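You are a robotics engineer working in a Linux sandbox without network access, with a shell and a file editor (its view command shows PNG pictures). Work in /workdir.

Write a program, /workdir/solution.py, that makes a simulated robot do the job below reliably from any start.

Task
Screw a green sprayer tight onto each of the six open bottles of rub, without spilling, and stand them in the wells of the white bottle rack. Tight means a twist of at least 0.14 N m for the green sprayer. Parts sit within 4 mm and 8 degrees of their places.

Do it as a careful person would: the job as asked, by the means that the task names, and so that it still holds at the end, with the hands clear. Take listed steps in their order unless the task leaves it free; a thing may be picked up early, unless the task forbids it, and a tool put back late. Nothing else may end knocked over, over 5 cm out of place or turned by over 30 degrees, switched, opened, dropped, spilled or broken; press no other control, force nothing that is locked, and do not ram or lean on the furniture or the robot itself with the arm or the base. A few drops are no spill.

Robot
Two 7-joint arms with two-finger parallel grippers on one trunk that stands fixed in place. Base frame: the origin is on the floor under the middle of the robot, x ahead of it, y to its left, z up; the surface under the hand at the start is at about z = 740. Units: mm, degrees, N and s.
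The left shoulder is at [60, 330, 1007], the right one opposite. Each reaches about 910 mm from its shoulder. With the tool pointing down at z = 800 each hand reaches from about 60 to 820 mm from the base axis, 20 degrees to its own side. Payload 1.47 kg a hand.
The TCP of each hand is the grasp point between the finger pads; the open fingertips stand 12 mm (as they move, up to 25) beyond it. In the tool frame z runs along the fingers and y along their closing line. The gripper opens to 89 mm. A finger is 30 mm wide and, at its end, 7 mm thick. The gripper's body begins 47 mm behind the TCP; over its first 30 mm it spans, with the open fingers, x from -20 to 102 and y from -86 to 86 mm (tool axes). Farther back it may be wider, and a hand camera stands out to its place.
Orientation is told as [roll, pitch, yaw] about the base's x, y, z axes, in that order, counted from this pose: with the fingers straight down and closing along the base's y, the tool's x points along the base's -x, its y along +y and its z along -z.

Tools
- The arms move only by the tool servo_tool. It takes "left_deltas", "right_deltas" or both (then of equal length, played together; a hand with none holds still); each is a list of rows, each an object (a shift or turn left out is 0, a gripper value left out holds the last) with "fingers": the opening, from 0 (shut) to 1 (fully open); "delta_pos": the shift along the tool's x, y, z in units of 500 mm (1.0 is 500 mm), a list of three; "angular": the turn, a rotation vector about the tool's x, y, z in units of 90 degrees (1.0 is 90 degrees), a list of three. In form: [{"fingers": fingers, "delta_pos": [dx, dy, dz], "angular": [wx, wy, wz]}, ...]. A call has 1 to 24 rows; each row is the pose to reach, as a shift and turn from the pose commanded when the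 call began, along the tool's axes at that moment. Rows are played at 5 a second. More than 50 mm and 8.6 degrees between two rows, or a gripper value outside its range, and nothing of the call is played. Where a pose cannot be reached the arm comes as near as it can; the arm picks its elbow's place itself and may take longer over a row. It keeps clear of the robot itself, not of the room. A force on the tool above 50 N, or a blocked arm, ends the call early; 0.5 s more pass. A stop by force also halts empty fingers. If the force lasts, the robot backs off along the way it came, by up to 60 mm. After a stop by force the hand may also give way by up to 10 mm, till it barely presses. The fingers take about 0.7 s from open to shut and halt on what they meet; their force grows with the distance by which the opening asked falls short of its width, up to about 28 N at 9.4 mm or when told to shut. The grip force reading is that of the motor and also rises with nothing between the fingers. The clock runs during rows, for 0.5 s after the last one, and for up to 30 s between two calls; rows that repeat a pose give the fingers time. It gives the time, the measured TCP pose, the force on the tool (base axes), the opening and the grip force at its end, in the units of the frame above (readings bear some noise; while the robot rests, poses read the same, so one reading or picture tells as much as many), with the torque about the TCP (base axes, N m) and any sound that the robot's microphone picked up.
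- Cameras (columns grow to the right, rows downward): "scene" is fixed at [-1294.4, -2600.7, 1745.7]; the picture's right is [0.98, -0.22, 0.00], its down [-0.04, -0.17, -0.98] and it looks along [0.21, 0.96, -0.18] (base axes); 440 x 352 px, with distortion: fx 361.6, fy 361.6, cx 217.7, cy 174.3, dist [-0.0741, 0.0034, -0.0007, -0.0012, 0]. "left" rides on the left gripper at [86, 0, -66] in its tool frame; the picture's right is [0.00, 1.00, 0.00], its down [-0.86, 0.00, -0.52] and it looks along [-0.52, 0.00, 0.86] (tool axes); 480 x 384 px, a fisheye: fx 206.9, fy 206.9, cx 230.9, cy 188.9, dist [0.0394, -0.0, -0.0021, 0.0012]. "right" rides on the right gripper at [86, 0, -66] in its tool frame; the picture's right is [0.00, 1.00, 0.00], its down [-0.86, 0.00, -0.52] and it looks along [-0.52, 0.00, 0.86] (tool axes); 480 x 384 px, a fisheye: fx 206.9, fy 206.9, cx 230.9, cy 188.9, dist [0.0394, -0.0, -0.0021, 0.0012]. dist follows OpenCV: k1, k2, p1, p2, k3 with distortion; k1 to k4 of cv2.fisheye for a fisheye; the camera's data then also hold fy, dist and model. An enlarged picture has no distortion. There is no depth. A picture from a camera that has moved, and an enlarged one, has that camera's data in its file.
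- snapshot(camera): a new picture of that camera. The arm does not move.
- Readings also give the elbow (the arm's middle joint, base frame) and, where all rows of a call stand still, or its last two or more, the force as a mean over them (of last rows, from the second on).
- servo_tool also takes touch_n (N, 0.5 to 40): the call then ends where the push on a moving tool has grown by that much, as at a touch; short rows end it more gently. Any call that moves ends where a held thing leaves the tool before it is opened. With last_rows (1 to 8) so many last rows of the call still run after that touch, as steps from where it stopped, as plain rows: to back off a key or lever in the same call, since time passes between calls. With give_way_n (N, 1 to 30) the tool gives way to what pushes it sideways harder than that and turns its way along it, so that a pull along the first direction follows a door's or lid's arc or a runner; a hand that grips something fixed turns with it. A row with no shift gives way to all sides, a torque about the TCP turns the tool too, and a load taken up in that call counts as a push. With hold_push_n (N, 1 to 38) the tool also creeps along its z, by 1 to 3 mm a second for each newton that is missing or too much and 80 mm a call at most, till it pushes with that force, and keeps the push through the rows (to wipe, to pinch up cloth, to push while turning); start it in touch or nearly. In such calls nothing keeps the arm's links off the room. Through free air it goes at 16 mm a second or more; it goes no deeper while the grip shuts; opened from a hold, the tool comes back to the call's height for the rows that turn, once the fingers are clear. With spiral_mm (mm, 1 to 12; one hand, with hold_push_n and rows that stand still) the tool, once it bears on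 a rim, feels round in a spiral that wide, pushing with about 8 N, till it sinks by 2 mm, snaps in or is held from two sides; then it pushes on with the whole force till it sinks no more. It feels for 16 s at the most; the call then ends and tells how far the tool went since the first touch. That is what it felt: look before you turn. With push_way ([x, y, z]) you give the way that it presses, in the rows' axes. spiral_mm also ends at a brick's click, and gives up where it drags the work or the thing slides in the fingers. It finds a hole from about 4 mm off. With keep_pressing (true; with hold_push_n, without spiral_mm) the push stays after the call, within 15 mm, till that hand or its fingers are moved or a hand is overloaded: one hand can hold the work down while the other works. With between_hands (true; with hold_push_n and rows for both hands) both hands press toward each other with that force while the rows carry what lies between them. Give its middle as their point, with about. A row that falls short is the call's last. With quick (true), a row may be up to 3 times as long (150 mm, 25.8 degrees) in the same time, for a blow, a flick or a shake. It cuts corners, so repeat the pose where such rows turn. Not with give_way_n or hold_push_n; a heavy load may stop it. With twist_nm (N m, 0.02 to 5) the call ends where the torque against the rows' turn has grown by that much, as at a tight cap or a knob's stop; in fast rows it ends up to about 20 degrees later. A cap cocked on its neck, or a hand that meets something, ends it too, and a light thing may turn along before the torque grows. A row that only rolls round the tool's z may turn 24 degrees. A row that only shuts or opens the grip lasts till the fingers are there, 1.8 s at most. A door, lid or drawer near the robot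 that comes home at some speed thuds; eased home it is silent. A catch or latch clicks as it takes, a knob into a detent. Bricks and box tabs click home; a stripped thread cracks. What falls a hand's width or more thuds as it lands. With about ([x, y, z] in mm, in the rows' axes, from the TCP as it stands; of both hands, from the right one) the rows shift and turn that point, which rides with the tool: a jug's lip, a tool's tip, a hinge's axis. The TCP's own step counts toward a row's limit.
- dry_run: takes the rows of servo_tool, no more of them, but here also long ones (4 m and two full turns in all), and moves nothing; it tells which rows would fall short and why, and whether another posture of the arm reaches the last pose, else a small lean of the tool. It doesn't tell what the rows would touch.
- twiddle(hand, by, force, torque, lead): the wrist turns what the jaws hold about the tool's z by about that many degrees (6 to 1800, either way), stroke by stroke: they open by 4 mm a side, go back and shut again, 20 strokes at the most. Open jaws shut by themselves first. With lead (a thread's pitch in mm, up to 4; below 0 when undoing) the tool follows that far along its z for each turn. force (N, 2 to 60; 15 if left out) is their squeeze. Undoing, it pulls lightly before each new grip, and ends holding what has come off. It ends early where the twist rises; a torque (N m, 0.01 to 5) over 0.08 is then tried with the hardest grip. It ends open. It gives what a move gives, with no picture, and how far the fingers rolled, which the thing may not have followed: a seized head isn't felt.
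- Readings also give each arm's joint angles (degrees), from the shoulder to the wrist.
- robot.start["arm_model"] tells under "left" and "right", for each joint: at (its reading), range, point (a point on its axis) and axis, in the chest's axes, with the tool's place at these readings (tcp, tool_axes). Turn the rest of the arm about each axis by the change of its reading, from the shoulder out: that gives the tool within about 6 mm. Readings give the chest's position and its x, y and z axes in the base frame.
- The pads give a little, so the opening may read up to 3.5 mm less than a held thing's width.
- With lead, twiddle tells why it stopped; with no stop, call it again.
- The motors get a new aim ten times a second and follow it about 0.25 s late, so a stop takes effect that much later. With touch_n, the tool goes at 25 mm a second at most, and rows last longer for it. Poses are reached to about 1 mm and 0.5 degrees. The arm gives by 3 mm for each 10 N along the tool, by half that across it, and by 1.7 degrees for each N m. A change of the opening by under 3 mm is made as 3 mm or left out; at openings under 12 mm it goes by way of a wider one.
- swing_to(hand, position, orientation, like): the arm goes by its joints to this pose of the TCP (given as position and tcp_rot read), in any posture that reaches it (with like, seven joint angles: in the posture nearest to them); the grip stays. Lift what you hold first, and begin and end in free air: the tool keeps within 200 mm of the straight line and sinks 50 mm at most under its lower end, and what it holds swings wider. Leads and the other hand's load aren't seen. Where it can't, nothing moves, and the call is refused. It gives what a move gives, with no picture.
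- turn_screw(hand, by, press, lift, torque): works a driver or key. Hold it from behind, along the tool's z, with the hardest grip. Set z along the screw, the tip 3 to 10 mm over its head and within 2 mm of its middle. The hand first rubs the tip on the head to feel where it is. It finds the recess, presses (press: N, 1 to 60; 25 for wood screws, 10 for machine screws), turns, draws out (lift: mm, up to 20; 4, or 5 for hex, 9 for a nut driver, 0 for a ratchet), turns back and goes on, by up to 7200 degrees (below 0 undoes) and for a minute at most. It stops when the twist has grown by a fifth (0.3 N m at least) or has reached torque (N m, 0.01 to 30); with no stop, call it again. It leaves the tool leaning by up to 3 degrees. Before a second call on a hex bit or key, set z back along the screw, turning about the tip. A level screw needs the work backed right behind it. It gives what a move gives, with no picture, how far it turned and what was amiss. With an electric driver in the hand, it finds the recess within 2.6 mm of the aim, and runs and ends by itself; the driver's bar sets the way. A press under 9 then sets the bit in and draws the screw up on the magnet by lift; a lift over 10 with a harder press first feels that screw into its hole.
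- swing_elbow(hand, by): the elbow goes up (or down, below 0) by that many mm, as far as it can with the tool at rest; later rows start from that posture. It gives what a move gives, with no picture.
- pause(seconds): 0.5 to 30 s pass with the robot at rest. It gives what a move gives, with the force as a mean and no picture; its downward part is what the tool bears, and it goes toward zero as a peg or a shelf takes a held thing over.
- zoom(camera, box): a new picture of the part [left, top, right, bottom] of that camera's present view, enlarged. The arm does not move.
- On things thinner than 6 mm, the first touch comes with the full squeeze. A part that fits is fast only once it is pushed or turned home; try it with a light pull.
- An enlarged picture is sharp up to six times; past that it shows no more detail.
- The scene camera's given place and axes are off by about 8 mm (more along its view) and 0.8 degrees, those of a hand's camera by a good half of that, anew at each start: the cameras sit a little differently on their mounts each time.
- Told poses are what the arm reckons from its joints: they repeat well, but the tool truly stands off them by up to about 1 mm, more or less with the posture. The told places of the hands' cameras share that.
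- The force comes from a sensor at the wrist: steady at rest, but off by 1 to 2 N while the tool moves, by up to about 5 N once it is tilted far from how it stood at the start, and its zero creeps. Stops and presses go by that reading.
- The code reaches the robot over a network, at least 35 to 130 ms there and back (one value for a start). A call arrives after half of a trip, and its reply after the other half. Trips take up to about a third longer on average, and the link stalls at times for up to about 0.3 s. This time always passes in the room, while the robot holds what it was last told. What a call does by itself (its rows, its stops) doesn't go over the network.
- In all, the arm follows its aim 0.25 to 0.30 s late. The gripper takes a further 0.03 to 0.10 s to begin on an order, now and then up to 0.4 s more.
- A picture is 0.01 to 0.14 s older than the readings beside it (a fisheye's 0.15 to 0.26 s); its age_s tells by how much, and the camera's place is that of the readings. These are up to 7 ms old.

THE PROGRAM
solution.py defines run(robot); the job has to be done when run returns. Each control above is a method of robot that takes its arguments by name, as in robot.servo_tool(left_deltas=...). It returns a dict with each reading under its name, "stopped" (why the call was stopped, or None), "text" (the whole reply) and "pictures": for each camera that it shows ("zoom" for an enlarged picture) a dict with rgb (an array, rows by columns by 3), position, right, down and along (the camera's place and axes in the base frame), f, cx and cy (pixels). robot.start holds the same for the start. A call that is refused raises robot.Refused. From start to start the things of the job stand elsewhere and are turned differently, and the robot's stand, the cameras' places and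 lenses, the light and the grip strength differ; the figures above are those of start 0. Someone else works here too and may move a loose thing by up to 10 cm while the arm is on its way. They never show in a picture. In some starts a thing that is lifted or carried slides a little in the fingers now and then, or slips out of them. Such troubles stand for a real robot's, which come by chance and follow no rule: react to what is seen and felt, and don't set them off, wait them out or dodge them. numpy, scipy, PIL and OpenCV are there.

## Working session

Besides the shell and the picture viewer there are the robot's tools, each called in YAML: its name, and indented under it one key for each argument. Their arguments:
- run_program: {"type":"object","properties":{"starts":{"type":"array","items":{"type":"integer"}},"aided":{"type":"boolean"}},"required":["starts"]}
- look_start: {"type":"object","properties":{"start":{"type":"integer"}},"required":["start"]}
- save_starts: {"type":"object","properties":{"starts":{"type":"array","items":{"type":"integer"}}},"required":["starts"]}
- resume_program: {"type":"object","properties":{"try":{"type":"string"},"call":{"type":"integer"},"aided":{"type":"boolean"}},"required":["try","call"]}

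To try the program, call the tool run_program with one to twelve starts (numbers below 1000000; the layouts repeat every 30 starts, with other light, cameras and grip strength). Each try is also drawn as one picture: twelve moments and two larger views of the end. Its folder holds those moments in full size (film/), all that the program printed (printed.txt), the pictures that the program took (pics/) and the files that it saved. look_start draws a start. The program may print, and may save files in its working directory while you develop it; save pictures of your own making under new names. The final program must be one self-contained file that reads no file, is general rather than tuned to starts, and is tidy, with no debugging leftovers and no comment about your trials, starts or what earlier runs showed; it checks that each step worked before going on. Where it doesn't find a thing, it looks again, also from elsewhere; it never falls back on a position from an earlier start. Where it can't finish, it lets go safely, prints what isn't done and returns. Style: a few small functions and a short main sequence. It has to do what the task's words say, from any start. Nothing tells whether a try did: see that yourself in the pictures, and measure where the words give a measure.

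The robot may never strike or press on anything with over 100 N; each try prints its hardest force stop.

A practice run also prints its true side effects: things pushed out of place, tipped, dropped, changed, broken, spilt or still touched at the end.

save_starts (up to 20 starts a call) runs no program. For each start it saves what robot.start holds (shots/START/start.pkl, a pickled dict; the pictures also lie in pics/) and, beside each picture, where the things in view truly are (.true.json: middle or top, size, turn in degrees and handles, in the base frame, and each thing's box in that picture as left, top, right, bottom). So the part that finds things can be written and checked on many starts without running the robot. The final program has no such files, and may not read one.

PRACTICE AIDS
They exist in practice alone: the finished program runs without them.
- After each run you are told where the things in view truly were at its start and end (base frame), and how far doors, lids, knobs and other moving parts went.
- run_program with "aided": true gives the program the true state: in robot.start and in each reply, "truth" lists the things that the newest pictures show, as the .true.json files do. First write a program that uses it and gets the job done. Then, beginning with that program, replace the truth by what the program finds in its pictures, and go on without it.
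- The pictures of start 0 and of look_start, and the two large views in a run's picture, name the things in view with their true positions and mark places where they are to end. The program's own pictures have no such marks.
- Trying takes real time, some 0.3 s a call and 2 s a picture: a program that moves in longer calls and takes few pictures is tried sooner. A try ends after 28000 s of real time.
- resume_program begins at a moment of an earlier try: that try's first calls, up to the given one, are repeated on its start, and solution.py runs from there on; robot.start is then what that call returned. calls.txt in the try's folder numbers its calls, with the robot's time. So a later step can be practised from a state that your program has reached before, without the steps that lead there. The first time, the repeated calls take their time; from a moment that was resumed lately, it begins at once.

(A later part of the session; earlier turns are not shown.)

```bash
cd /workdir && ls && cat dev/lib.py && ls dev runs
```

```text
dev
mont.py
pics
rect.py
runs
shots
solution.py
start0
summ.py
t1.py
import numpy as np, cv2, pickle, warnings
warnings.simplefilter('ignore')
from scipy.spatial.transform import Rotation as Rot
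R0=np.diag([-1.,1,-1])
def rz(a): return Rot.from_euler('z',a,degrees=True).as_matrix()
def ry(a): return Rot.from_euler('y',a,degrees=True).as_matrix()
def rx(a): return Rot.from_euler('x',a,degrees=True).as_matrix()
def rot(rpy): return Rot.from_euler('xyz',rpy,degrees=True).as_matrix()@R0
def rpy(R): return Rot.from_matrix(R@R0).as_euler('xyz',degrees=True)
class Bot:
    def __init__(s,robot):
        s.r=robot; s.last=dict(robot.start); s.n=0
        s.cmd={h:s.pose(h) for h in('left','right')}
    def pose(s,h): return np.array(s.last[h+'_position']),rot(s.last[h+'_tcp_rot'])
    def call(s,name,**k):
        o=getattr(s.r,name)(**k); s.last.update(o); s.last['stopped']=o.get('stopped'); return o
    def move(s,h,p=None,R=None,f=None,step=45,ang=8,hold=0,**k):
        p0,R0_=s.pose(h)
        p=p0 if p is None else np.array(p,float); R=R0_ if R is None else R
        d=R0_.T@(p-p0); w=Rot.from_matrix(R0_.T@R).as_rotvec(degrees=True)
        n=int(max(1,np.ceil(np.linalg.norm(d)/step),np.ceil(np.linalg.norm(w)/ang)))
        if n+hold>24:
            s.move(h,p0+(p-p0)/2,R0_@Rot.from_rotvec(w/2,degrees=True).as_matrix(),f,step,ang,**k)
            return s.move(h,p,R,f,step,ang,hold,**k)
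        rows=[dict(delta_pos=list(d*min(i,n)/n/500),angular=list(w*min(i,n)/n/90)) for i in range(1,n+1+hold)]
        if f is not None:
            for r in rows: r['fingers']=f/89
        o=s.call('servo_tool',**{h+'_deltas':rows},**k)
        s.show(h,o,p); return o
    def show(s,h,o,p=None):
        print('t',o['time'],h,o[h+'_position'],o[h+'_tcp_rot'],'F',o[h+'_ft_force'],'M',o[h+'_moment'],'op',o[h+'_opening'],o[h+'_grip_force'],'stop',(o.get('stopped') or '')[:70],'' if p is None else 'err %s'%np.round(np.array(o[h+'_position'])-p,1),list(o.get('pictures',{})))
    def save(s,o,name):
        for c,p in o['pictures'].items():
            cv2.imwrite(f'{name}_{c}.png',p['rgb'][...,::-1])
        pickle.dump(o,open(name+'.pkl','wb'))
    def snap(s,c,name):
        o=s.call('snapshot',camera=c); s.save(o,name); return o
    def zoom(s,c,box,name):
        o=s.call('zoom',camera=c,box=[int(b) for b in box]); s.save(o,name); return o
def project(pic,P):
    d=np.atleast_2d(P)-pic['position']; x=d@pic['right']; y=d@pic['down']; z=d@pic['along']
    if pic.get('model')=='fisheye':
        r=np.hypot(x,y); t=np.arctan2(r,z); k=pic['dist']
        td=t*(1+k[0]*t**2+k[1]*t**4+k[2]*t**6+k[3]*t**8); sc=td/np.maximum(r,1e-9)
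    else: sc=1/z
    return np.stack([pic['cx']+pic['f']*x*sc,pic['cy']+pic.get('fy',pic['f'])*y*sc],-1)
def swing(b,h,p,R,like=None):
    k={} if like is None else dict(like=[float(x) for x in like])
    o=b.call('swing_to',hand=h,position=[float(x) for x in p],orientation=[float(x) for x in rpy(R)],**k); b.show(h,o,np.array(p)); return o
def grip(b,h,mm):
    o=b.call('servo_tool',**{h+'_deltas':[dict(fingers=mm/89)]}); b.show(h,o); return o
def frame(z,x):
    z=np.array(z,float); z/=np.linalg.norm(z); x=np.array(x,float); x=x-z*(x@z); x/=np.linalg.norm(x)
    return np.stack([x,np.cross(z,x),z],1)
def zoomat(b,h,P,rad,name):
    p,R=b.pose(h)
    pic=dict(position=p+R@[86,0,-66],right=R[:,1],down=R@[-.856,0,-.517],along=R@[-.517,0,.856],f=206.9,cx=230.9,cy=188.9,dist=[.039,0,0,0],model='fisheye')
    u=project(pic,P)[0]; r=max(20,rad/np.linalg.norm(np.array(P)-pic['position'])*pic['f'])
    r=min(r,190); u=np.clip(u,r+1,np.array([480,384])-r-1)
    return b.zoom(h,[u[0]-r,u[1]-r,u[0]+r,u[1]+r],name)
def scene(b,P,rad,name):
    pic=b.r.start['pictures'].get('scene') or b.call('snapshot',camera='scene')['pictures']['scene']; u=project(pic,P)[0]; 
    d=(u-[pic['cx'],pic['cy']])/pic['f']; u=np.array([pic['cx'],pic['cy']])+d*(1-0.0741*d@d)*pic['f']
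    r=rad/3400*pic['f']
    return b.zoom('scene',[u[0]-r,u[1]-r,u[0]+r,u[1]+r],name)
def truth(b,o,P,rad=45):
    for t in o.get('truth',[]) if isinstance(o.get('truth'),list) else []:
        if t['name'].startswith(('green','open')) and np.linalg.norm(np.array(t['centre'])-P)<rad: print('   ',t['name'],t['centre'],t.get('yaw'),t.get('tilt'))
class Arm:
    def __init__(s,start,h):
        m=start['arm_model'][h]; c=np.array(start['chest position'])
        s.q0=np.array(m['at']); s.lim=np.array(m['range']); s.pt=np.array(m['point'])+c
        s.ax=np.array(m['axis']); s.ax/=np.linalg.norm(s.ax,axis=1)[:,None]
        s.tcp=np.array(m['tcp'])+c; s.R=np.array(m['tool_axes']).T
    def fk(s,q):
        Rs=Rot.from_rotvec(s.ax*np.radians(q-s.q0)[:,None]).as_matrix()
        R=np.eye(3); t=np.zeros(3); P=[];A=[]
        for i in range(7):
            P.append(R@s.pt[i]+t); A.append(R@s.ax[i])
            t=t+R@(s.pt[i]-Rs[i]@s.pt[i]); R=R@Rs[i]
        return R@s.tcp+t,R@s.R,np.array(P),np.array(A)
    def ik(s,p,R,q,it=60):
        q=np.array(q,float)
        for _ in range(it):
            pp,RR,P,A=s.fk(q)
            e=np.r_[p-pp,200*Rot.from_matrix(R@RR.T).as_rotvec()]
            if np.linalg.norm(e)<.3: break
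            J=np.vstack([np.cross(A,pp-P).T,200*A.T])
            dq=np.degrees(J.T@np.linalg.solve(J@J.T+100*np.eye(6),e))
            dq*=min(1,25/np.abs(dq).max())
            q=np.clip(q+dq,s.lim[:,0]+3,s.lim[:,1]-3)
        return q,np.linalg.norm(e)
def solve(b,h,p,R,seed=None):
    a=Arm(b.r.start,h); sg=1
    best=None
    for j5 in (0,-70,70):
        for j7 in (-120,0,120):
            q,e=a.ik(np.array(p,float),R,np.array([45,0,-20,120,j5,50,j7]) if seed is None else seed)
            c=e*100+abs(q[4])*.3+abs(q[2])*.5+abs(q[6])*.1-a.fk(q)[2][3][2]*.5
            if best is None or c<best[0]: best=(c,q,e)
    0 and print('ik',h,np.round(best[1]),round(best[2],1))
    return best[1]
def go(b,h,p,R): return swing(b,h,p,R,solve(b,h,p,R))
def turn(b,h,deg,dz=0,step=10,**k):
    n=int(np.ceil(abs(deg)/step))
    rows=[dict(delta_pos=[0,0,dz*i/n/500],angular=[0,0,deg*i/n/90]) for i in range(1,n+1)]
    o=b.call('servo_tool',**{h+'_deltas':rows},**k); b.show(h,o); return o
def peek(b,P,rad=45,cam='scene'):
    o=b.call('zoom',camera=cam,box=[300,180,400,260]); truth(b,o,np.array(P),rad)
dev:
e1.py
e2.py
e3.py
e4.py
e5.py
kin.py
lib.py

runs:
003_start0
004_start0
005_start0
006_start0
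007_start0
008_start3
009_start3
010_start3
011_start3
012_start3
013_start0
013_start2
013_start23
013_start4
```

```bash
cd /workdir && cat rect.py mont.py t1.py && cat dev/e5.py
```

```text
exec(open('dev/lib.py').read())
def rect(pic,O,ex,ey,xr,yr,s=4,grid=10):
    xs=np.arange(xr[0],xr[1],1/s); ys=np.arange(yr[0],yr[1],1/s)
    X,Y=np.meshgrid(xs,ys); P=np.array(O)+X[...,None]*np.array(ex)+Y[...,None]*np.array(ey)
    u=project(pic,P.reshape(-1,3)).reshape(*X.shape,2).astype(np.float32)
    im=cv2.remap(np.ascontiguousarray(pic['rgb'][...,::-1]),u[...,0],u[...,1],cv2.INTER_CUBIC)
    if grid:
        ov=im.copy()
        for x in range(int(np.ceil(xr[0]/grid))*grid,xr[1],grid):
            c=int((x-xr[0])*s); cv2.line(ov,(c,0),(c,9999),(0,255,255),1); cv2.putText(im,str(x),(c+1,10),0,.33,(0,255,255),1);cv2.putText(ov,str(x),(c+1,10),0,.33,(0,255,255),1)
        for y in range(int(np.ceil(yr[0]/grid))*grid,yr[1],grid):
            c=int((y-yr[0])*s); cv2.line(ov,(0,c),(9999,c),(0,255,255),1); cv2.putText(im,str(y),(1,c-1),0,.33,(0,255,255),1);cv2.putText(ov,str(y),(1,c-1),0,.33,(0,255,255),1)
        im=cv2.addWeighted(im,.7,ov,.3,0)
    return im
def L(f,c='zoom'): return pickle.load(open(f+'.pkl','rb'))['pictures'][c]
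def tile(ims,cols,out='pics/m.png'):
    h=max(i.shape[0] for i in ims); w=max(i.shape[1] for i in ims); res=[]
    for i in ims:
        c=np.zeros((h,w,3),np.uint8); c[:i.shape[0],:i.shape[1]]=i; res.append(c)
    while len(res)%cols: res.append(res[0]*0)
    cv2.imwrite(out,np.vstack([np.hstack(res[i:i+cols]) for i in range(0,len(res),cols)]))
import sys,cv2,numpy as np
out=sys.argv[1]; cols=int(sys.argv[2]); sc=float(sys.argv[3]); fs=sys.argv[4:]
ims=[cv2.imread(f) for f in fs]
h=max(i.shape[0] for i in ims); w=max(i.shape[1] for i in ims)
res=[]
for f,i in zip(fs,ims):
    c=np.zeros((h,w,3),np.uint8); c[:i.shape[0],:i.shape[1]]=i
    c=cv2.resize(c,None,fx=sc,fy=sc,interpolation=cv2.INTER_CUBIC if sc>1 else cv2.INTER_AREA)
    cv2.putText(c,f[-28:],(3,12),0,0.4,(0,255,255),1); res.append(c)
while len(res)%cols: res.append(res[0]*0)
cv2.imwrite(out,np.vstack([np.hstack(res[i:i+cols]) for i in range(0,len(res),cols)]))
exec(open('rect.py').read())
from scipy.optimize import least_squares
from scipy.ndimage import map_coordinates, gaussian_filter1d
np.set_printoptions(precision=2,suppress=True,linewidth=200)
def sample(pic,P):
    u=project(pic,P.reshape(-1,3)); im=pic['rgb'].astype(np.float32).min(2)
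    return map_coordinates(im,[u[:,1],u[:,0]],order=1,cval=np.nan).reshape(P.shape[:-1])
def circle(pic,c,r=16.5):
    a=np.linspace(0,2*np.pi,64,endpoint=False); n=np.stack([np.cos(a),np.sin(a),0*a],1); c=np.array(c,float)
    for w in (9,4,2):
        t=np.linspace(-w,w,41); s=sample(pic,c+n[:,None]*(r+t)[None,:,None])
        if np.isnan(s).any(): return None
        g=gaussian_filter1d(s,1.5,axis=1,order=1); k=g[:,1:-1].argmax(1)+1; i=np.arange(64)
        y0,y1,y2=g[i,k-1],g[i,k],g[i,k+1]; e=t[k]+(t[1]-t[0])*np.clip(.5*(y0-y2)/(y0-2*y1+y2-1e-9),-1,1)
        A=np.c_[n[:,:2],np.ones(64)]; f=least_squares(lambda x:A@x-e,np.zeros(3),loss='cauchy',f_scale=w/10); c[:2]+=f.x[:2]; r+=f.x[2]
    return c,r,np.median(abs(f.fun))
for tag in('cal','calz'):
 for s in (0,2,4,23):
  T,out=pickle.load(open(f'runs/013_start{s}/data.pkl','rb'))
  rk=[t for t in T if t['name'].startswith('white')][0]
  G=np.array([[i,j,0] for i in(-1,0,1) for j in(-.5,.5)])
  for h in('left','right'):
    obs=[];rs=[]
    for vi,o in enumerate([o for o in out if o[0]==h and o[1]==tag]):
        pic=o[2]; Rc=np.stack([pic['right'],pic['down'],pic['along']],1)
        for g in G:
            r=circle(pic,np.r_[rk['centre'][:2],761]+rz(rk['yaw'])@(g*52))
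            if r and r[2]<.25 and abs(r[1]-16.5)<1.5:
                d=Rc.T@(r[0]-pic['position']); obs.append((pic['position'],Rc,d/np.linalg.norm(d),g,vi)); rs.append(r[1])
    C,Rc,D,g,vi=[np.array(x) for x in zip(*obs)]
    def res(x,m):
        W=np.r_[rk['centre'][:2],761]+x[6:9]+(g*[x[10],x[11],0])@rz(rk['yaw']+x[9]).T
        v=np.einsum('nij,ni->nj',Rc,W-C)-x[:3]; v=v@Rot.from_rotvec(x[3:6],degrees=True).as_matrix()
        return np.r_[np.cross(v,D)[m].ravel(),(x[10:]-52)*K]
    for K,m in((0,vi>=0),(100,vi>=0),(100,vi<4)):
        f=least_squares(res,np.r_[np.zeros(10),52,52],loss='soft_l1',f_scale=.3,args=(m,))
        if tag=='calz' or K and m.all(): print(tag,s,h,m.sum(),f.x,'rms',np.std(f.fun).round(2),'r',np.median(rs).round(2))
Z=np.array([0,0,1.])
def run(robot):
    b=Bot(robot); T=robot.start['truth']
    get=lambda n:[np.array(t['centre']) for t in T if t['name'].startswith(n)]
    rack=get('white')[0]; sh={'left':np.array([60,330.]),'right':np.array([60,-330.])}
    out=[]
    def snap(h,tag,P=None,rad=0):
        if P is None: o=b.call('snapshot',camera=h); pic=o['pictures'][h]
        else:
            b.save=lambda *a:None
            o=zoomat(b,h,P,rad,''); pic=o['pictures']['zoom']
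        out.append((h,tag,pic,b.pose(h),b.last[h+'_opening']))
    b.show=lambda *a:None
    park={'left':[330,380,1030],'right':[330,-380,1030]}
    for h in park: go(b,h,park[h],rot([0,0,0 if h=='right' else 20]))
    for h in ('left','right'):
        for x,y in ((400,300),(520,300),(520,60),(400,60)) if h=='left' else ((400,-250),(520,-250),(520,-60),(400,-60)):
            b.move(h,[x,y,1000],rot([0,0,0])); snap(h,'survey')
        d=rack[:2]-sh[h]; c=np.r_[sh[h]+d*min(1,600/np.linalg.norm(d)),920]
        sg=1 if h=='left' else -1
        for yaw in (0,90,180,270):
            go(b,h,c,rot([0,0,sg*yaw])); snap(h,'cal'); snap(h,'calz',rack,110)
        for r,p_ in ((25,0),(-25,0),(0,-25)):
            go(b,h,c+Z*10,rot([r,p_,sg*90 if p_ else sg*180])); snap(h,'cal'); snap(h,'calz',rack,110)
        go(b,h,c+Z*30,rot([0,0,0]))
        if h=='left':
            for s in get('green'):
                d=s[:2]-sh[h]; yaw=0 if np.linalg.norm(s[:2]+[86,0]-sh[h])<660 and s[0]<600 else 180
                R=rot([0,0,yaw]); p=s+Z*110-R@[86,0,0]
                if np.linalg.norm(p[:2]-sh[h])>680: continue
                b.move(h,b.pose(h)[0]*[1,1,0]+Z*950)
                go(b,h,[p[0],p[1],950],R); b.move(h,p,R); snap(h,'spr'); snap(h,'sprz',s,65)
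            b.move(h,b.pose(h)[0]*[1,1,0]+Z*950)
        else:
            for s in get('open')[:2]:
                R=rot([0,0,0]); p=s+Z*130-R@[86,0,0]
                b.move(h,p,R); snap(h,'botz',s,30)
            snap(h,'bot')
            for i in range(3):
                b.move(h,p+[20*i,-10*i,-10],R); e=[b.pose(h)[0]]
                for k in range(3): b.move(h,p+[20*i,-10*i,-10],R); e.append(b.pose(h)[0])
                print('settle',np.round(np.array(e)-(p+[20*i,-10*i,-10]),1).tolist())
            b.move(h,b.pose(h)[0]*[1,1,0]+Z*950)
        grip(b,h,20); snap(h,'fing',b.pose(h)[0]-Z*15,50); grip(b,h,89)
        go(b,h,park[h],rot([0,0,0]))
    pickle.dump((T,out),open('data.pkl','wb'))
```

```bash
cd /workdir && cat dev/e3.py dev/e4.py && cat summ.py && python3 summ.py | cut -c1-260 | head -70; nproc; free -g
```

```text
Z=np.array([0,0,1.])
def heading(pic,c):
    g=np.arange(-42,42,.5); X,Y=np.meshgrid(g,g); P=np.stack([X+c[0],Y+c[1],X*0+749],-1)
    u=project(pic,P.reshape(-1,3)).reshape(*X.shape,2).astype(np.float32)
    im=cv2.remap(pic['rgb'],u[...,0],u[...,1],cv2.INTER_LINEAR).astype(float)
    m=(im[...,1]>1.3*im[...,0])&(im[...,1]>1.5*im[...,2])
    q=np.stack([X[m],Y[m]],1); w,v=np.linalg.eigh(np.cov(q.T)); d=v[:,1]
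    if d@q.mean(0)>0: d=-d
    print('heading',np.degrees(np.arctan2(d[1],d[0])),q.mean(0))
    return np.r_[d,0]
def run(robot):
    b=Bot(robot)
    c=np.array([423,139,752.])
    b.move('right',[380,-250,1050],rot([0,0,0]))
    b.move('left',c+[86,0,100],rot([0,0,0]))
    u=heading(b.snap('left','h')['pictures']['left'],c)
    R=frame(-Z,u); p=c+u*1+Z*14.5
    grip(b,'left',34)
    go(b,'left',p+Z*100,R)
    b.move('left',p+Z*20,R); b.move('left',p,R,step=10)
    zoomat(b,'left',c,50,'p0')
    grip(b,'left',0)
    b.move('left',p+Z*150,R)
    o=zoomat(b,'left',c+Z*150,50,'p1'); truth(b,o,c+Z*150)
    S=np.array([430,0,1000.]); t=np.radians(7)
    d=np.array([0,-1,0.])
    Rl=frame(d*np.cos(t)+Z*np.sin(t),-Z)
    go(b,'left',S-Rl@[-1,0,14.5],Rl)
    o=zoomat(b,'left',S,50,'p2'); truth(b,o,S)
    Rr=rot([0,0,0])
    grip(b,'right',30)
    b.move('right',S+Z*120,Rr)
    o=zoomat(b,'right',S,50,'p3'); truth(b,o,S)
    b.move('right',S+Z*(17+25),Rr,step=15,touch_n=4)
    o=zoomat(b,'right',S,50,'p4'); truth(b,o,S)
    grip(b,'right',0)
    grip(b,'left',40)
    b.move('left',b.pose('left')[0]-d*100)
    o=zoomat(b,'left',S,60,'p5'); truth(b,o,S)
    o=zoomat(b,'right',S,50,'p6'); truth(b,o,S)
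    B=np.array([444,-109,798.])
    b.move('right',B+Z*(42+60),Rr)
    o=zoomat(b,'right',B+Z*20,50,'p7'); truth(b,o,B+Z*20,55)
    b.move('right',B+Z*(42+10),Rr,step=10,touch_n=3)
    b.move('right',B+Z*(42-12),Rr,step=2,touch_n=3)
    o=zoomat(b,'right',B,50,'p8'); truth(b,o,B)
Z=np.array([0,0,1.])
def run(robot):
    b=Bot(robot); S=np.array([400,0,935.])
    def see():
        o=b.call('snapshot',camera='right'); truth(b,o,S)
    p,R=b.pose('right')
    b.move('right',p+Z*120)
    b.move('right',S+Z*50,rot([0,0,0])); see()
    d=np.array([0,-1,0.]); Rl=frame(d,-Z)
    grip(b,'left',50)
    b.move('left',S-d*90,Rl)
    zoomat(b,'left',S+Z*20,60,'q0')
    zoomat(b,'right',S+Z*20,60,'q1')
    b.move('left',S-d*8+[2,0,0],Rl,step=20)
    grip(b,'left',0); see()
    zoomat(b,'left',S+Z*20,60,'q2')
    scene(b,S+Z*50,250,'q3')
    for i in range(22):
        o=turn(b,'right',8); print('      left M',o['left_moment'],o['left_ft_force'],[l for l in o['text'].split('\n') if 'sound' in l or 'heard' in l]); 
        if i%2: see()
import json,pickle,numpy as np
for s in range(30):
    d=pickle.load(open(f'shots/{s}/start.pkl','rb'))
    things={}
    for c in ['left','right','scene']:
        for t in json.load(open(f'shots/{s}/pics/000_{c}.true.json'))['things']:
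            things[(t['name'],tuple(t['centre']))]=t
    print('==',s,d['left_position'],d['right_position'],d['left_tcp_rot'],d['chest position'])
    names={}
    for k,t in things.items(): names.setdefault(t['name'],[]).append(t)
    for n,l in names.items():
        print('  ',n,l[0].get('size'),l[0].get('foot_top_z'),[(*map(int,t['centre']),int(t.get('yaw',0)))+((t['tilt'],) if t.get('tilt') else ()) for t in l])
== 0 [422.5, 188.8, 1077.4] [380.7, -93.3, 1083.3] [0.0, 0.0, 0.0] [-0.0, -0.1, 1007.0]
   white bottle rack [162.0, 110.0, 21.0] [740.0, 761.0] [(519, 9, 750, 179)]
   open bottle of rub [30.0, 30.0, 54.0] [744.0, 798.0] [(336, -173, 771, -36), (396, -166, 771, 11), (455, -159, 771, 58), (329, -116, 771, 105), (389, -109, 771, 152), (448, -102, 771, -161)]
   green sprayer [20.0, 20.0, 72.0] [736.0, 768.0] [(361, 208, 752, -143, 97), (415, 66, 752, 146, 97), (366, 241, 752, -146, 97), (574, 218, 752, 92, 97), (332, 156, 752, -133, 97), (437, 168, 752, -62, 97)]
   pink sprayer holder [148.0, 94.0, 48.0] [740.0, 788.0] [(490, 255, 764, -99)]
   small blue tray [125.0, 190.0, 14.0] [740.0, 754.0] [(392, -138, 747, -83)]
   capping leaflet [420.0, 193.0, 265.0] [740.0, 1005.0] [(748, 34, 873, -100)]
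== 1 [431.2, 167.7, 1074.9] [459.1, -212.6, 997.0] [0.0, 0.0, 0.1] [-0.2, 0.0, 1007.0]
   white bottle rack [162.0, 110.0, 21.0] [740.0, 761.0] [(474, 54, 750, 1)]
   open bottle of rub [30.0, 30.0, 54.0] [744.0, 798.0] [(533, -238, 771, -44), (593, -239, 771, 3), (653, -240, 771, 50), (535, -180, 771, 97), (595, -181, 771, 144), (655, -182, 771, -169)]
   green sprayer [20.0, 20.0, 72.0] [735.0, 768.0] [(752, 61, 752, 96, 97), (625, 7, 752, -100, 97), (534, 291, 752, -11, 97), (698, 65, 752, -59, 97), (525, 212, 752, -140, 97), (573, -66, 752, -135, 97)]
   small blue tray [125.0, 190.0, 14.0] [740.0, 754.0] [(594, -210, 747, -91)]
   pink sprayer holder [148.0, 94.0, 48.0] [740.0, 788.0] [(655, 195, 764, -90)]
== 2 [439.7, 145.0, 1030.5] [405.1, -224.3, 1067.5] [-0.1, 0.0, 0.1] [-0.1, 0.0, 1007.1]
   white bottle rack [162.0, 110.0, 21.0] [740.0, 761.0] [(515, -28, 750, 17)]
   open bottle of rub [30.0, 30.0, 54.0] [744.0, 798.0] [(466, -296, 771, -38), (526, -291, 771, 9), (585, -286, 771, 56), (461, -238, 771, 103), (521, -233, 771, 150), (581, -228, 771, -163)]
   green sprayer [20.0, 20.0, 72.0] [735.0, 768.0] [(563, 161, 752, -91, 97), (671, 272, 752, 130, 97), (532, 250, 752, -126, 97), (688, 25, 752, -65, 97), (493, 105, 752, -152, 97), (595, -176, 752, 86, 97)]
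   pink sprayer holder [148.0, 94.0, 48.0] [740.0, 788.0] [(651, 151, 764, -94)]
   small blue tray [125.0, 190.0, 14.0] [740.0, 754.0] [(523, -262, 747, -85)]
== 3 [490.2, 212.2, 983.3] [398.1, -235.3, 1073.7] [0.0, 0.0, 0.1] [-0.1, -0.0, 1006.9]
   white bottle rack [162.0, 110.0, 21.0] [740.0, 761.0] [(530, 43, 750, -89)]
   open bottle of rub [30.0, 30.0, 54.0] [744.0, 798.0] [(441, -167, 771, -46), (501, -170, 771, 1), (561, -173, 771, 48), (444, -109, 771, 95), (504, -112, 771, 142), (564, -115, 771, -171)]
   green sprayer [20.0, 20.0, 72.0] [734.0, 770.0] [(472, 274, 752, 102, 97), (423, 139, 752, 163, 97), (434, 2, 752, 51, 97), (663, 329, 752, 74, 97), (564, 362, 752, -139, 97), (646, 48, 752, 31, 97)]
   pink sprayer holder [148.0, 94.0, 48.0] [740.0, 788.0] [(555, 245, 764, -90)]
   small blue tray [125.0, 190.0, 14.0] [740.0, 754.0] [(502, -141, 747, -93)]
   capping leaflet [420.0, 193.0, 265.0] [740.0, 1005.0] [(784, 24, 873, -82)]
== 4 [436.0, 155.0, 1023.3] [412.2, -210.3, 1050.4] [0.0, 0.0, 0.0] [0.1, 0.0, 1007.1]
   white bottle rack [162.0, 110.0, 21.0] [740.0, 761.0] [(517, 54, 750, -93)]
   open bottle of rub [30.0, 30.0, 54.0] [744.0, 798.0] [(453, -173, 771, -42), (513, -172, 771, 5), (573, -171, 771, 52), (452, -115, 771, 99), (512, -114, 771, 146), (572, -113, 771, -167)]
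   green sprayer [20.0, 20.0, 72.0] [735.0, 768.0] [(413, 230, 752, -23, 97), (384, 102, 752, 71, 97), (587, 63, 758, 6, 108), (457, 268, 752, 90, 97), (418, 267, 752, 145, 97), (377, 25, 752, 167, 97)]
   pink sprayer holder [148.0, 94.0, 48.0] [740.0, 788.0] [(555, 245, 764, -90)]
   small blue tray [125.0, 190.0, 14.0] [740.0, 754.0] [(512, -143, 747, -89)]
   capping leaflet [420.0, 193.0, 265.0] [740.0, 1005.0] [(786, 31, 873, -87)]
== 5 [551.1, 343.6, 1015.2] [446.0, -123.2, 1023.2] [0.0, 0.0, 0.0] [-0.1, -0.1, 1006.8]
   white bottle rack [162.0, 110.0, 21.0] [740.0, 761.0] [(377, 107, 750, -179)]
   open bottle of rub [30.0, 30.0, 54.0] [744.0, 798.0] [(447, -143, 771, -35), (507, -135, 771, 12), (566, -127, 771, 59), (439, -86, 771, 106), (499, -77, 771, 153), (558, -69, 771, -160)]
   green sprayer [20.0, 20.0, 72.0] [737.0, 768.0] [(639, 67, 752, -67, 97), (642, 419, 752, -153, 97), (410, 205, 752, -65, 97), (534, 14, 752, -172, 97), (513, 443, 752, -164, 97), (482, 279, 752, 41, 97)]
   pink sprayer holder [148.0, 94.0, 48.0] [740.0, 788.0] [(568, 303, 764, -91)]
   small blue tray [125.0, 190.0, 14.0] [740.0, 754.0] [(503, -106, 747, -82)]
   steel ram [45.0, 45.0, 30.0] [740.0, 769.0] [(710, 535, 755, -90)]
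== 6 [475.1, 244.4, 983.8] [372.6, -119.9, 1075.0] [0.0, -0.1, 0.1] [0.0, 0.1, 1007.0]
   white bottle rack [162.0, 110.0, 21.0] [740.0, 761.0] [(394, 158, 750, -86)]
   open bottle of rub [30.0, 30.0, 54.0] [744.0, 798.0] [(463, -149, 771, -39), (523, -145, 771, 8), (582, -140, 771, 55), (459, -91, 771, 102), (518, -87, 771, 149), (578, -82, 771, -164)]
   green sprayer [20.0, 20.0, 72.0] [737.0, 767.0] [(627, 54, 752, 122, 97), (358, 24, 752, -143, 97), (400, 6, 752, -95, 97), (445, 295, 752, 162, 97), (537, -21, 752, 18, 97), (483, 363, 752, 20, 97)]
   pink sprayer holder [148.0, 94.0, 48.0] [740.0, 788.0] [(555, 245, 764, -90)]
   small blue tray [125.0, 190.0, 14.0] [740.0, 754.0] [(521, -116, 747, -86)]
   capping leaflet [420.0, 193.0, 265.0] [740.0, 1005.0] [(800, 106, 873, -99)]
== 7 [429.6, 172.0, 1025.5] [505.9, -276.2, 981.4] [0.0, 0.0, 0.1] [0.0, -0.0, 1006.9]
   white bottle rack [162.0, 110.0, 21.0] [740.0, 761.0] [(486, 11, 750, -86)]
   open bottle of rub [30.0, 30.0, 54.0] [744.0, 798.0] [(397, -213, 771, -35), (456, -205, 771, 12), (515, -196, 771, 59), (388, -156, 771, 106), (447, -147, 771, 153), (507, -139, 771, -160)]
   green sprayer [20.0, 20.0, 72.0] [736.0, 768.0] [(387, 54, 752, 17, 97), (354, -33, 752, 146, 97), (608, 307, 752, -153, 97), (320, 62, 752, 169, 97), (375, 177, 752, -59, 97), (293, -78, 752, -147, 97)]
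   pink sprayer holder [148.0, 94.0, 48.0] [740.0, 788.0] [(505, 195, 764, -90)]
   small blue tray [125.0, 190.0, 14.0] [740.0, 754.0] [(452, -176, 747, -82)]
   teal face cloth None None [(658, -475, 765, 0)]
== 8 [354.9, 165.3, 1091.8] [476.1, -269.4, 990.2] [0.0, 0.1, 0.0] [0.1, 0.1, 1007.0]
   white bottle rack [162.0, 110.0, 21.0] [740.0, 761.0] [(351, 145, 750, -126)]
   open bottle of rub [30.0, 30.0, 54.0] [744.0, 798.0] [(321, -233, 771, -22), (377, -212, 771, 25), (433, -191, 771, 72), (300, -179, 771, 119), (356, -158, 771, 166), (412, -137, 771, -147)]
   green sprayer [20.0, 20.0, 72.0] [736.0, 768.0] [(530, 53, 752, -173, 97), (432, 309, 752, 105, 97), (552, -27, 752, -126, 97), (466, 55, 752, -10, 97), (398, -11, 752, -69, 97), (586, -95, 752, 62, 97)]
   small blue tray [125.0, 190.0, 14.0] [740.0, 754.0] [(366, -185, 747, -69)]
   pink sprayer holder [148.0, 94.0, 48.0] [740.0, 788.0] [(505, 195, 764, -90)]
   teal face cloth None None [(658, -475, 765, 0)]
== 9 [434.0, 245.4, 1001.8] [455.2, -86.0, 986.7] [0.0, 0.0, 0.1] [-0.0, -0.0, 1007.0]
   white bottle rack [162.0, 110.0, 21.0] [740.0, 761.0] [(585, 94, 750, -79)]
   open bottle of rub [30.0, 30.0, 54.0] [744.0, 798.0] [(500, -137, 771, -35), (560, -128, 771, 12), (619, -120, 771, 59), (492, -80, 771, 106), (551, -71, 771, 153), (611, -62, 771, -160)]
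   green sprayer [20.0, 20.0, 72.0] [737.0, 767.0] [(704, 409, 752, -165, 97), (459, 195, 752, 168, 97), (523, 418, 752, 137, 97), (558, 249, 752, -133, 97), (679, 130, 752, -153, 97), (405, 78, 752, 105, 97)]
   small blue tray [125.0, 190.0, 14.0] [740.0, 754.0] [(555, -100, 747, -82)]
   pink sprayer holder [148.0, 94.0, 48.0] [740.0, 788.0] [(618, 281, 764, -82)]
== 10 [493.3, 446.1, 1055.7] [461.0, -47.3, 1009.9] [0.0, -0.1, 0.0] [-0.2, 0.0, 1007.1]
   white bottle rack [162.0, 110.0, 21.0] [740.0, 761.0] [(421, 142, 750, -21)]
   open bottle of rub [30.0, 30.0, 54.0] [744.0, 798.0] [(401, -55, 771, -52), (461, -64, 771, -5), (520, -73, 771, 42), (410, 3, 771, 89), (470, -7, 771, 136), (529, -16, 771, -177)]
2
               total        used        free      shared  buff/cache   available
Mem:               3           0           3           0           0           3
Swap:              0           0           0
```

View /workdir/start0/pics/000_left.png

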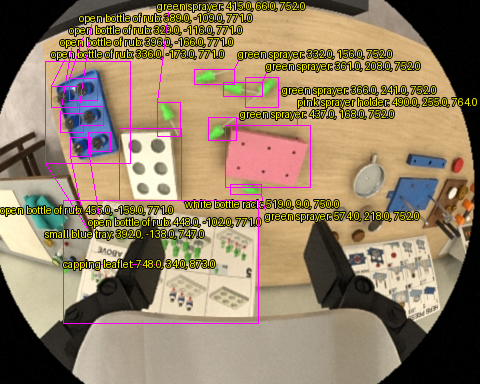

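```bash
cd /workdir && python3 - <<'E'
import pickle,numpy as np
d=pickle.load(open('shots/0/start.pkl','rb'))
print(d['arm_model']['left']['range'], d['arm_model']['right']['range'])
print({k:(v if k!='rgb' else v.shape) for k,v in d['pictures']['left'].items()})
T,out=pickle.load(open('runs/013_start0/data.pkl','rb'))
print([ {k:(v if k!='rgb' else v.shape) for k,v in o[2].items()} for o in out if o[1]=='sprz'][0])
print(T[0],T[1],T[8])
import cv2
ims=[]
for s in (0,2,4,23):
    T,out=pickle.load(open(f'runs/013_start{s}/data.pkl','rb'))
    ims+= [[o[2]['rgb'][...,::-1] for o in out if o[1]==t][0] for t in('sprz','botz')]
cv2.imwrite('pics/m.png',cv2.resize(np.vstack([np.hstack(ims[0::2]),np.hstack(ims[1::2])]),None,fx=.7,fy=.7,interpolation=cv2.INTER_AREA))
E
python3 -c "import scipy,numpy,cv2,sys;print(scipy.__version__,numpy.__version__,cv2.__version__,sys.version)"
```

```text
[[-175.0, 175.0], [-116.0, 118.0], [-175.0, 175.0], [-3.0, 181.0], [-175.0, 175.0], [-95.0, 178.0], [-175.0, 175.0]] [[-175.0, 175.0], [-116.0, 118.0], [-175.0, 175.0], [-3.0, 181.0], [-175.0, 175.0], [-95.0, 178.0], [-175.0, 175.0]]
{'position': array([ 336.6,  189.4, 1143.7]), 'right': array([-1.e-04,  1.e+00, -8.e-04]), 'down': array([8.565e-01, 5.000e-04, 5.162e-01]), 'along': array([ 5.162e-01, -6.000e-04, -8.565e-01]), 'f': 206.9, 'cx': 230.9, 'cy': 188.9, 'fy': 206.9, 'dist': array([ 0.0394, -0.    , -0.0021,  0.0012]), 'model': 'fisheye', 'age_s': 0.218, 'rgb': (384, 480, 3)}
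{'position': array([360.9, 208.6, 928. ]), 'right': array([ 0.0013,  1.    , -0.0016]), 'down': array([ 8.553e-01, -3.000e-04,  5.182e-01]), 'along': array([ 0.5182, -0.0021, -0.8553]), 'f': 430.7, 'cx': 241.1, 'cy': 555.3, 'age_s': 0.219, 'rgb': (480, 480, 3)}
{'name': 'white bottle rack', 'centre': [519.0, 9.0, 750.0], 'size': [162.0, 110.0, 21.0], 'yaw': 179.0, 'tilt': 0, 'foot_top_z': [740.0, 761.0]} {'name': 'open bottle of rub', 'centre': [336.0, -173.0, 771.0], 'size': [30.0, 30.0, 54.0], 'yaw': -36.0, 'tilt': 0, 'foot_top_z': [744.0, 798.0]} {'name': 'green sprayer', 'centre': [415.0, 66.0, 752.0], 'size': [20.0, 20.0, 72.0], 'yaw': 146.0, 'tilt': 97, 'foot_top_z': [735.0, 768.0]}
1.16.1 2.3.5 4.12.0 3.13.15 (main, Aug  5 2026, 12:25:43) [GCC 15.3.0]
```

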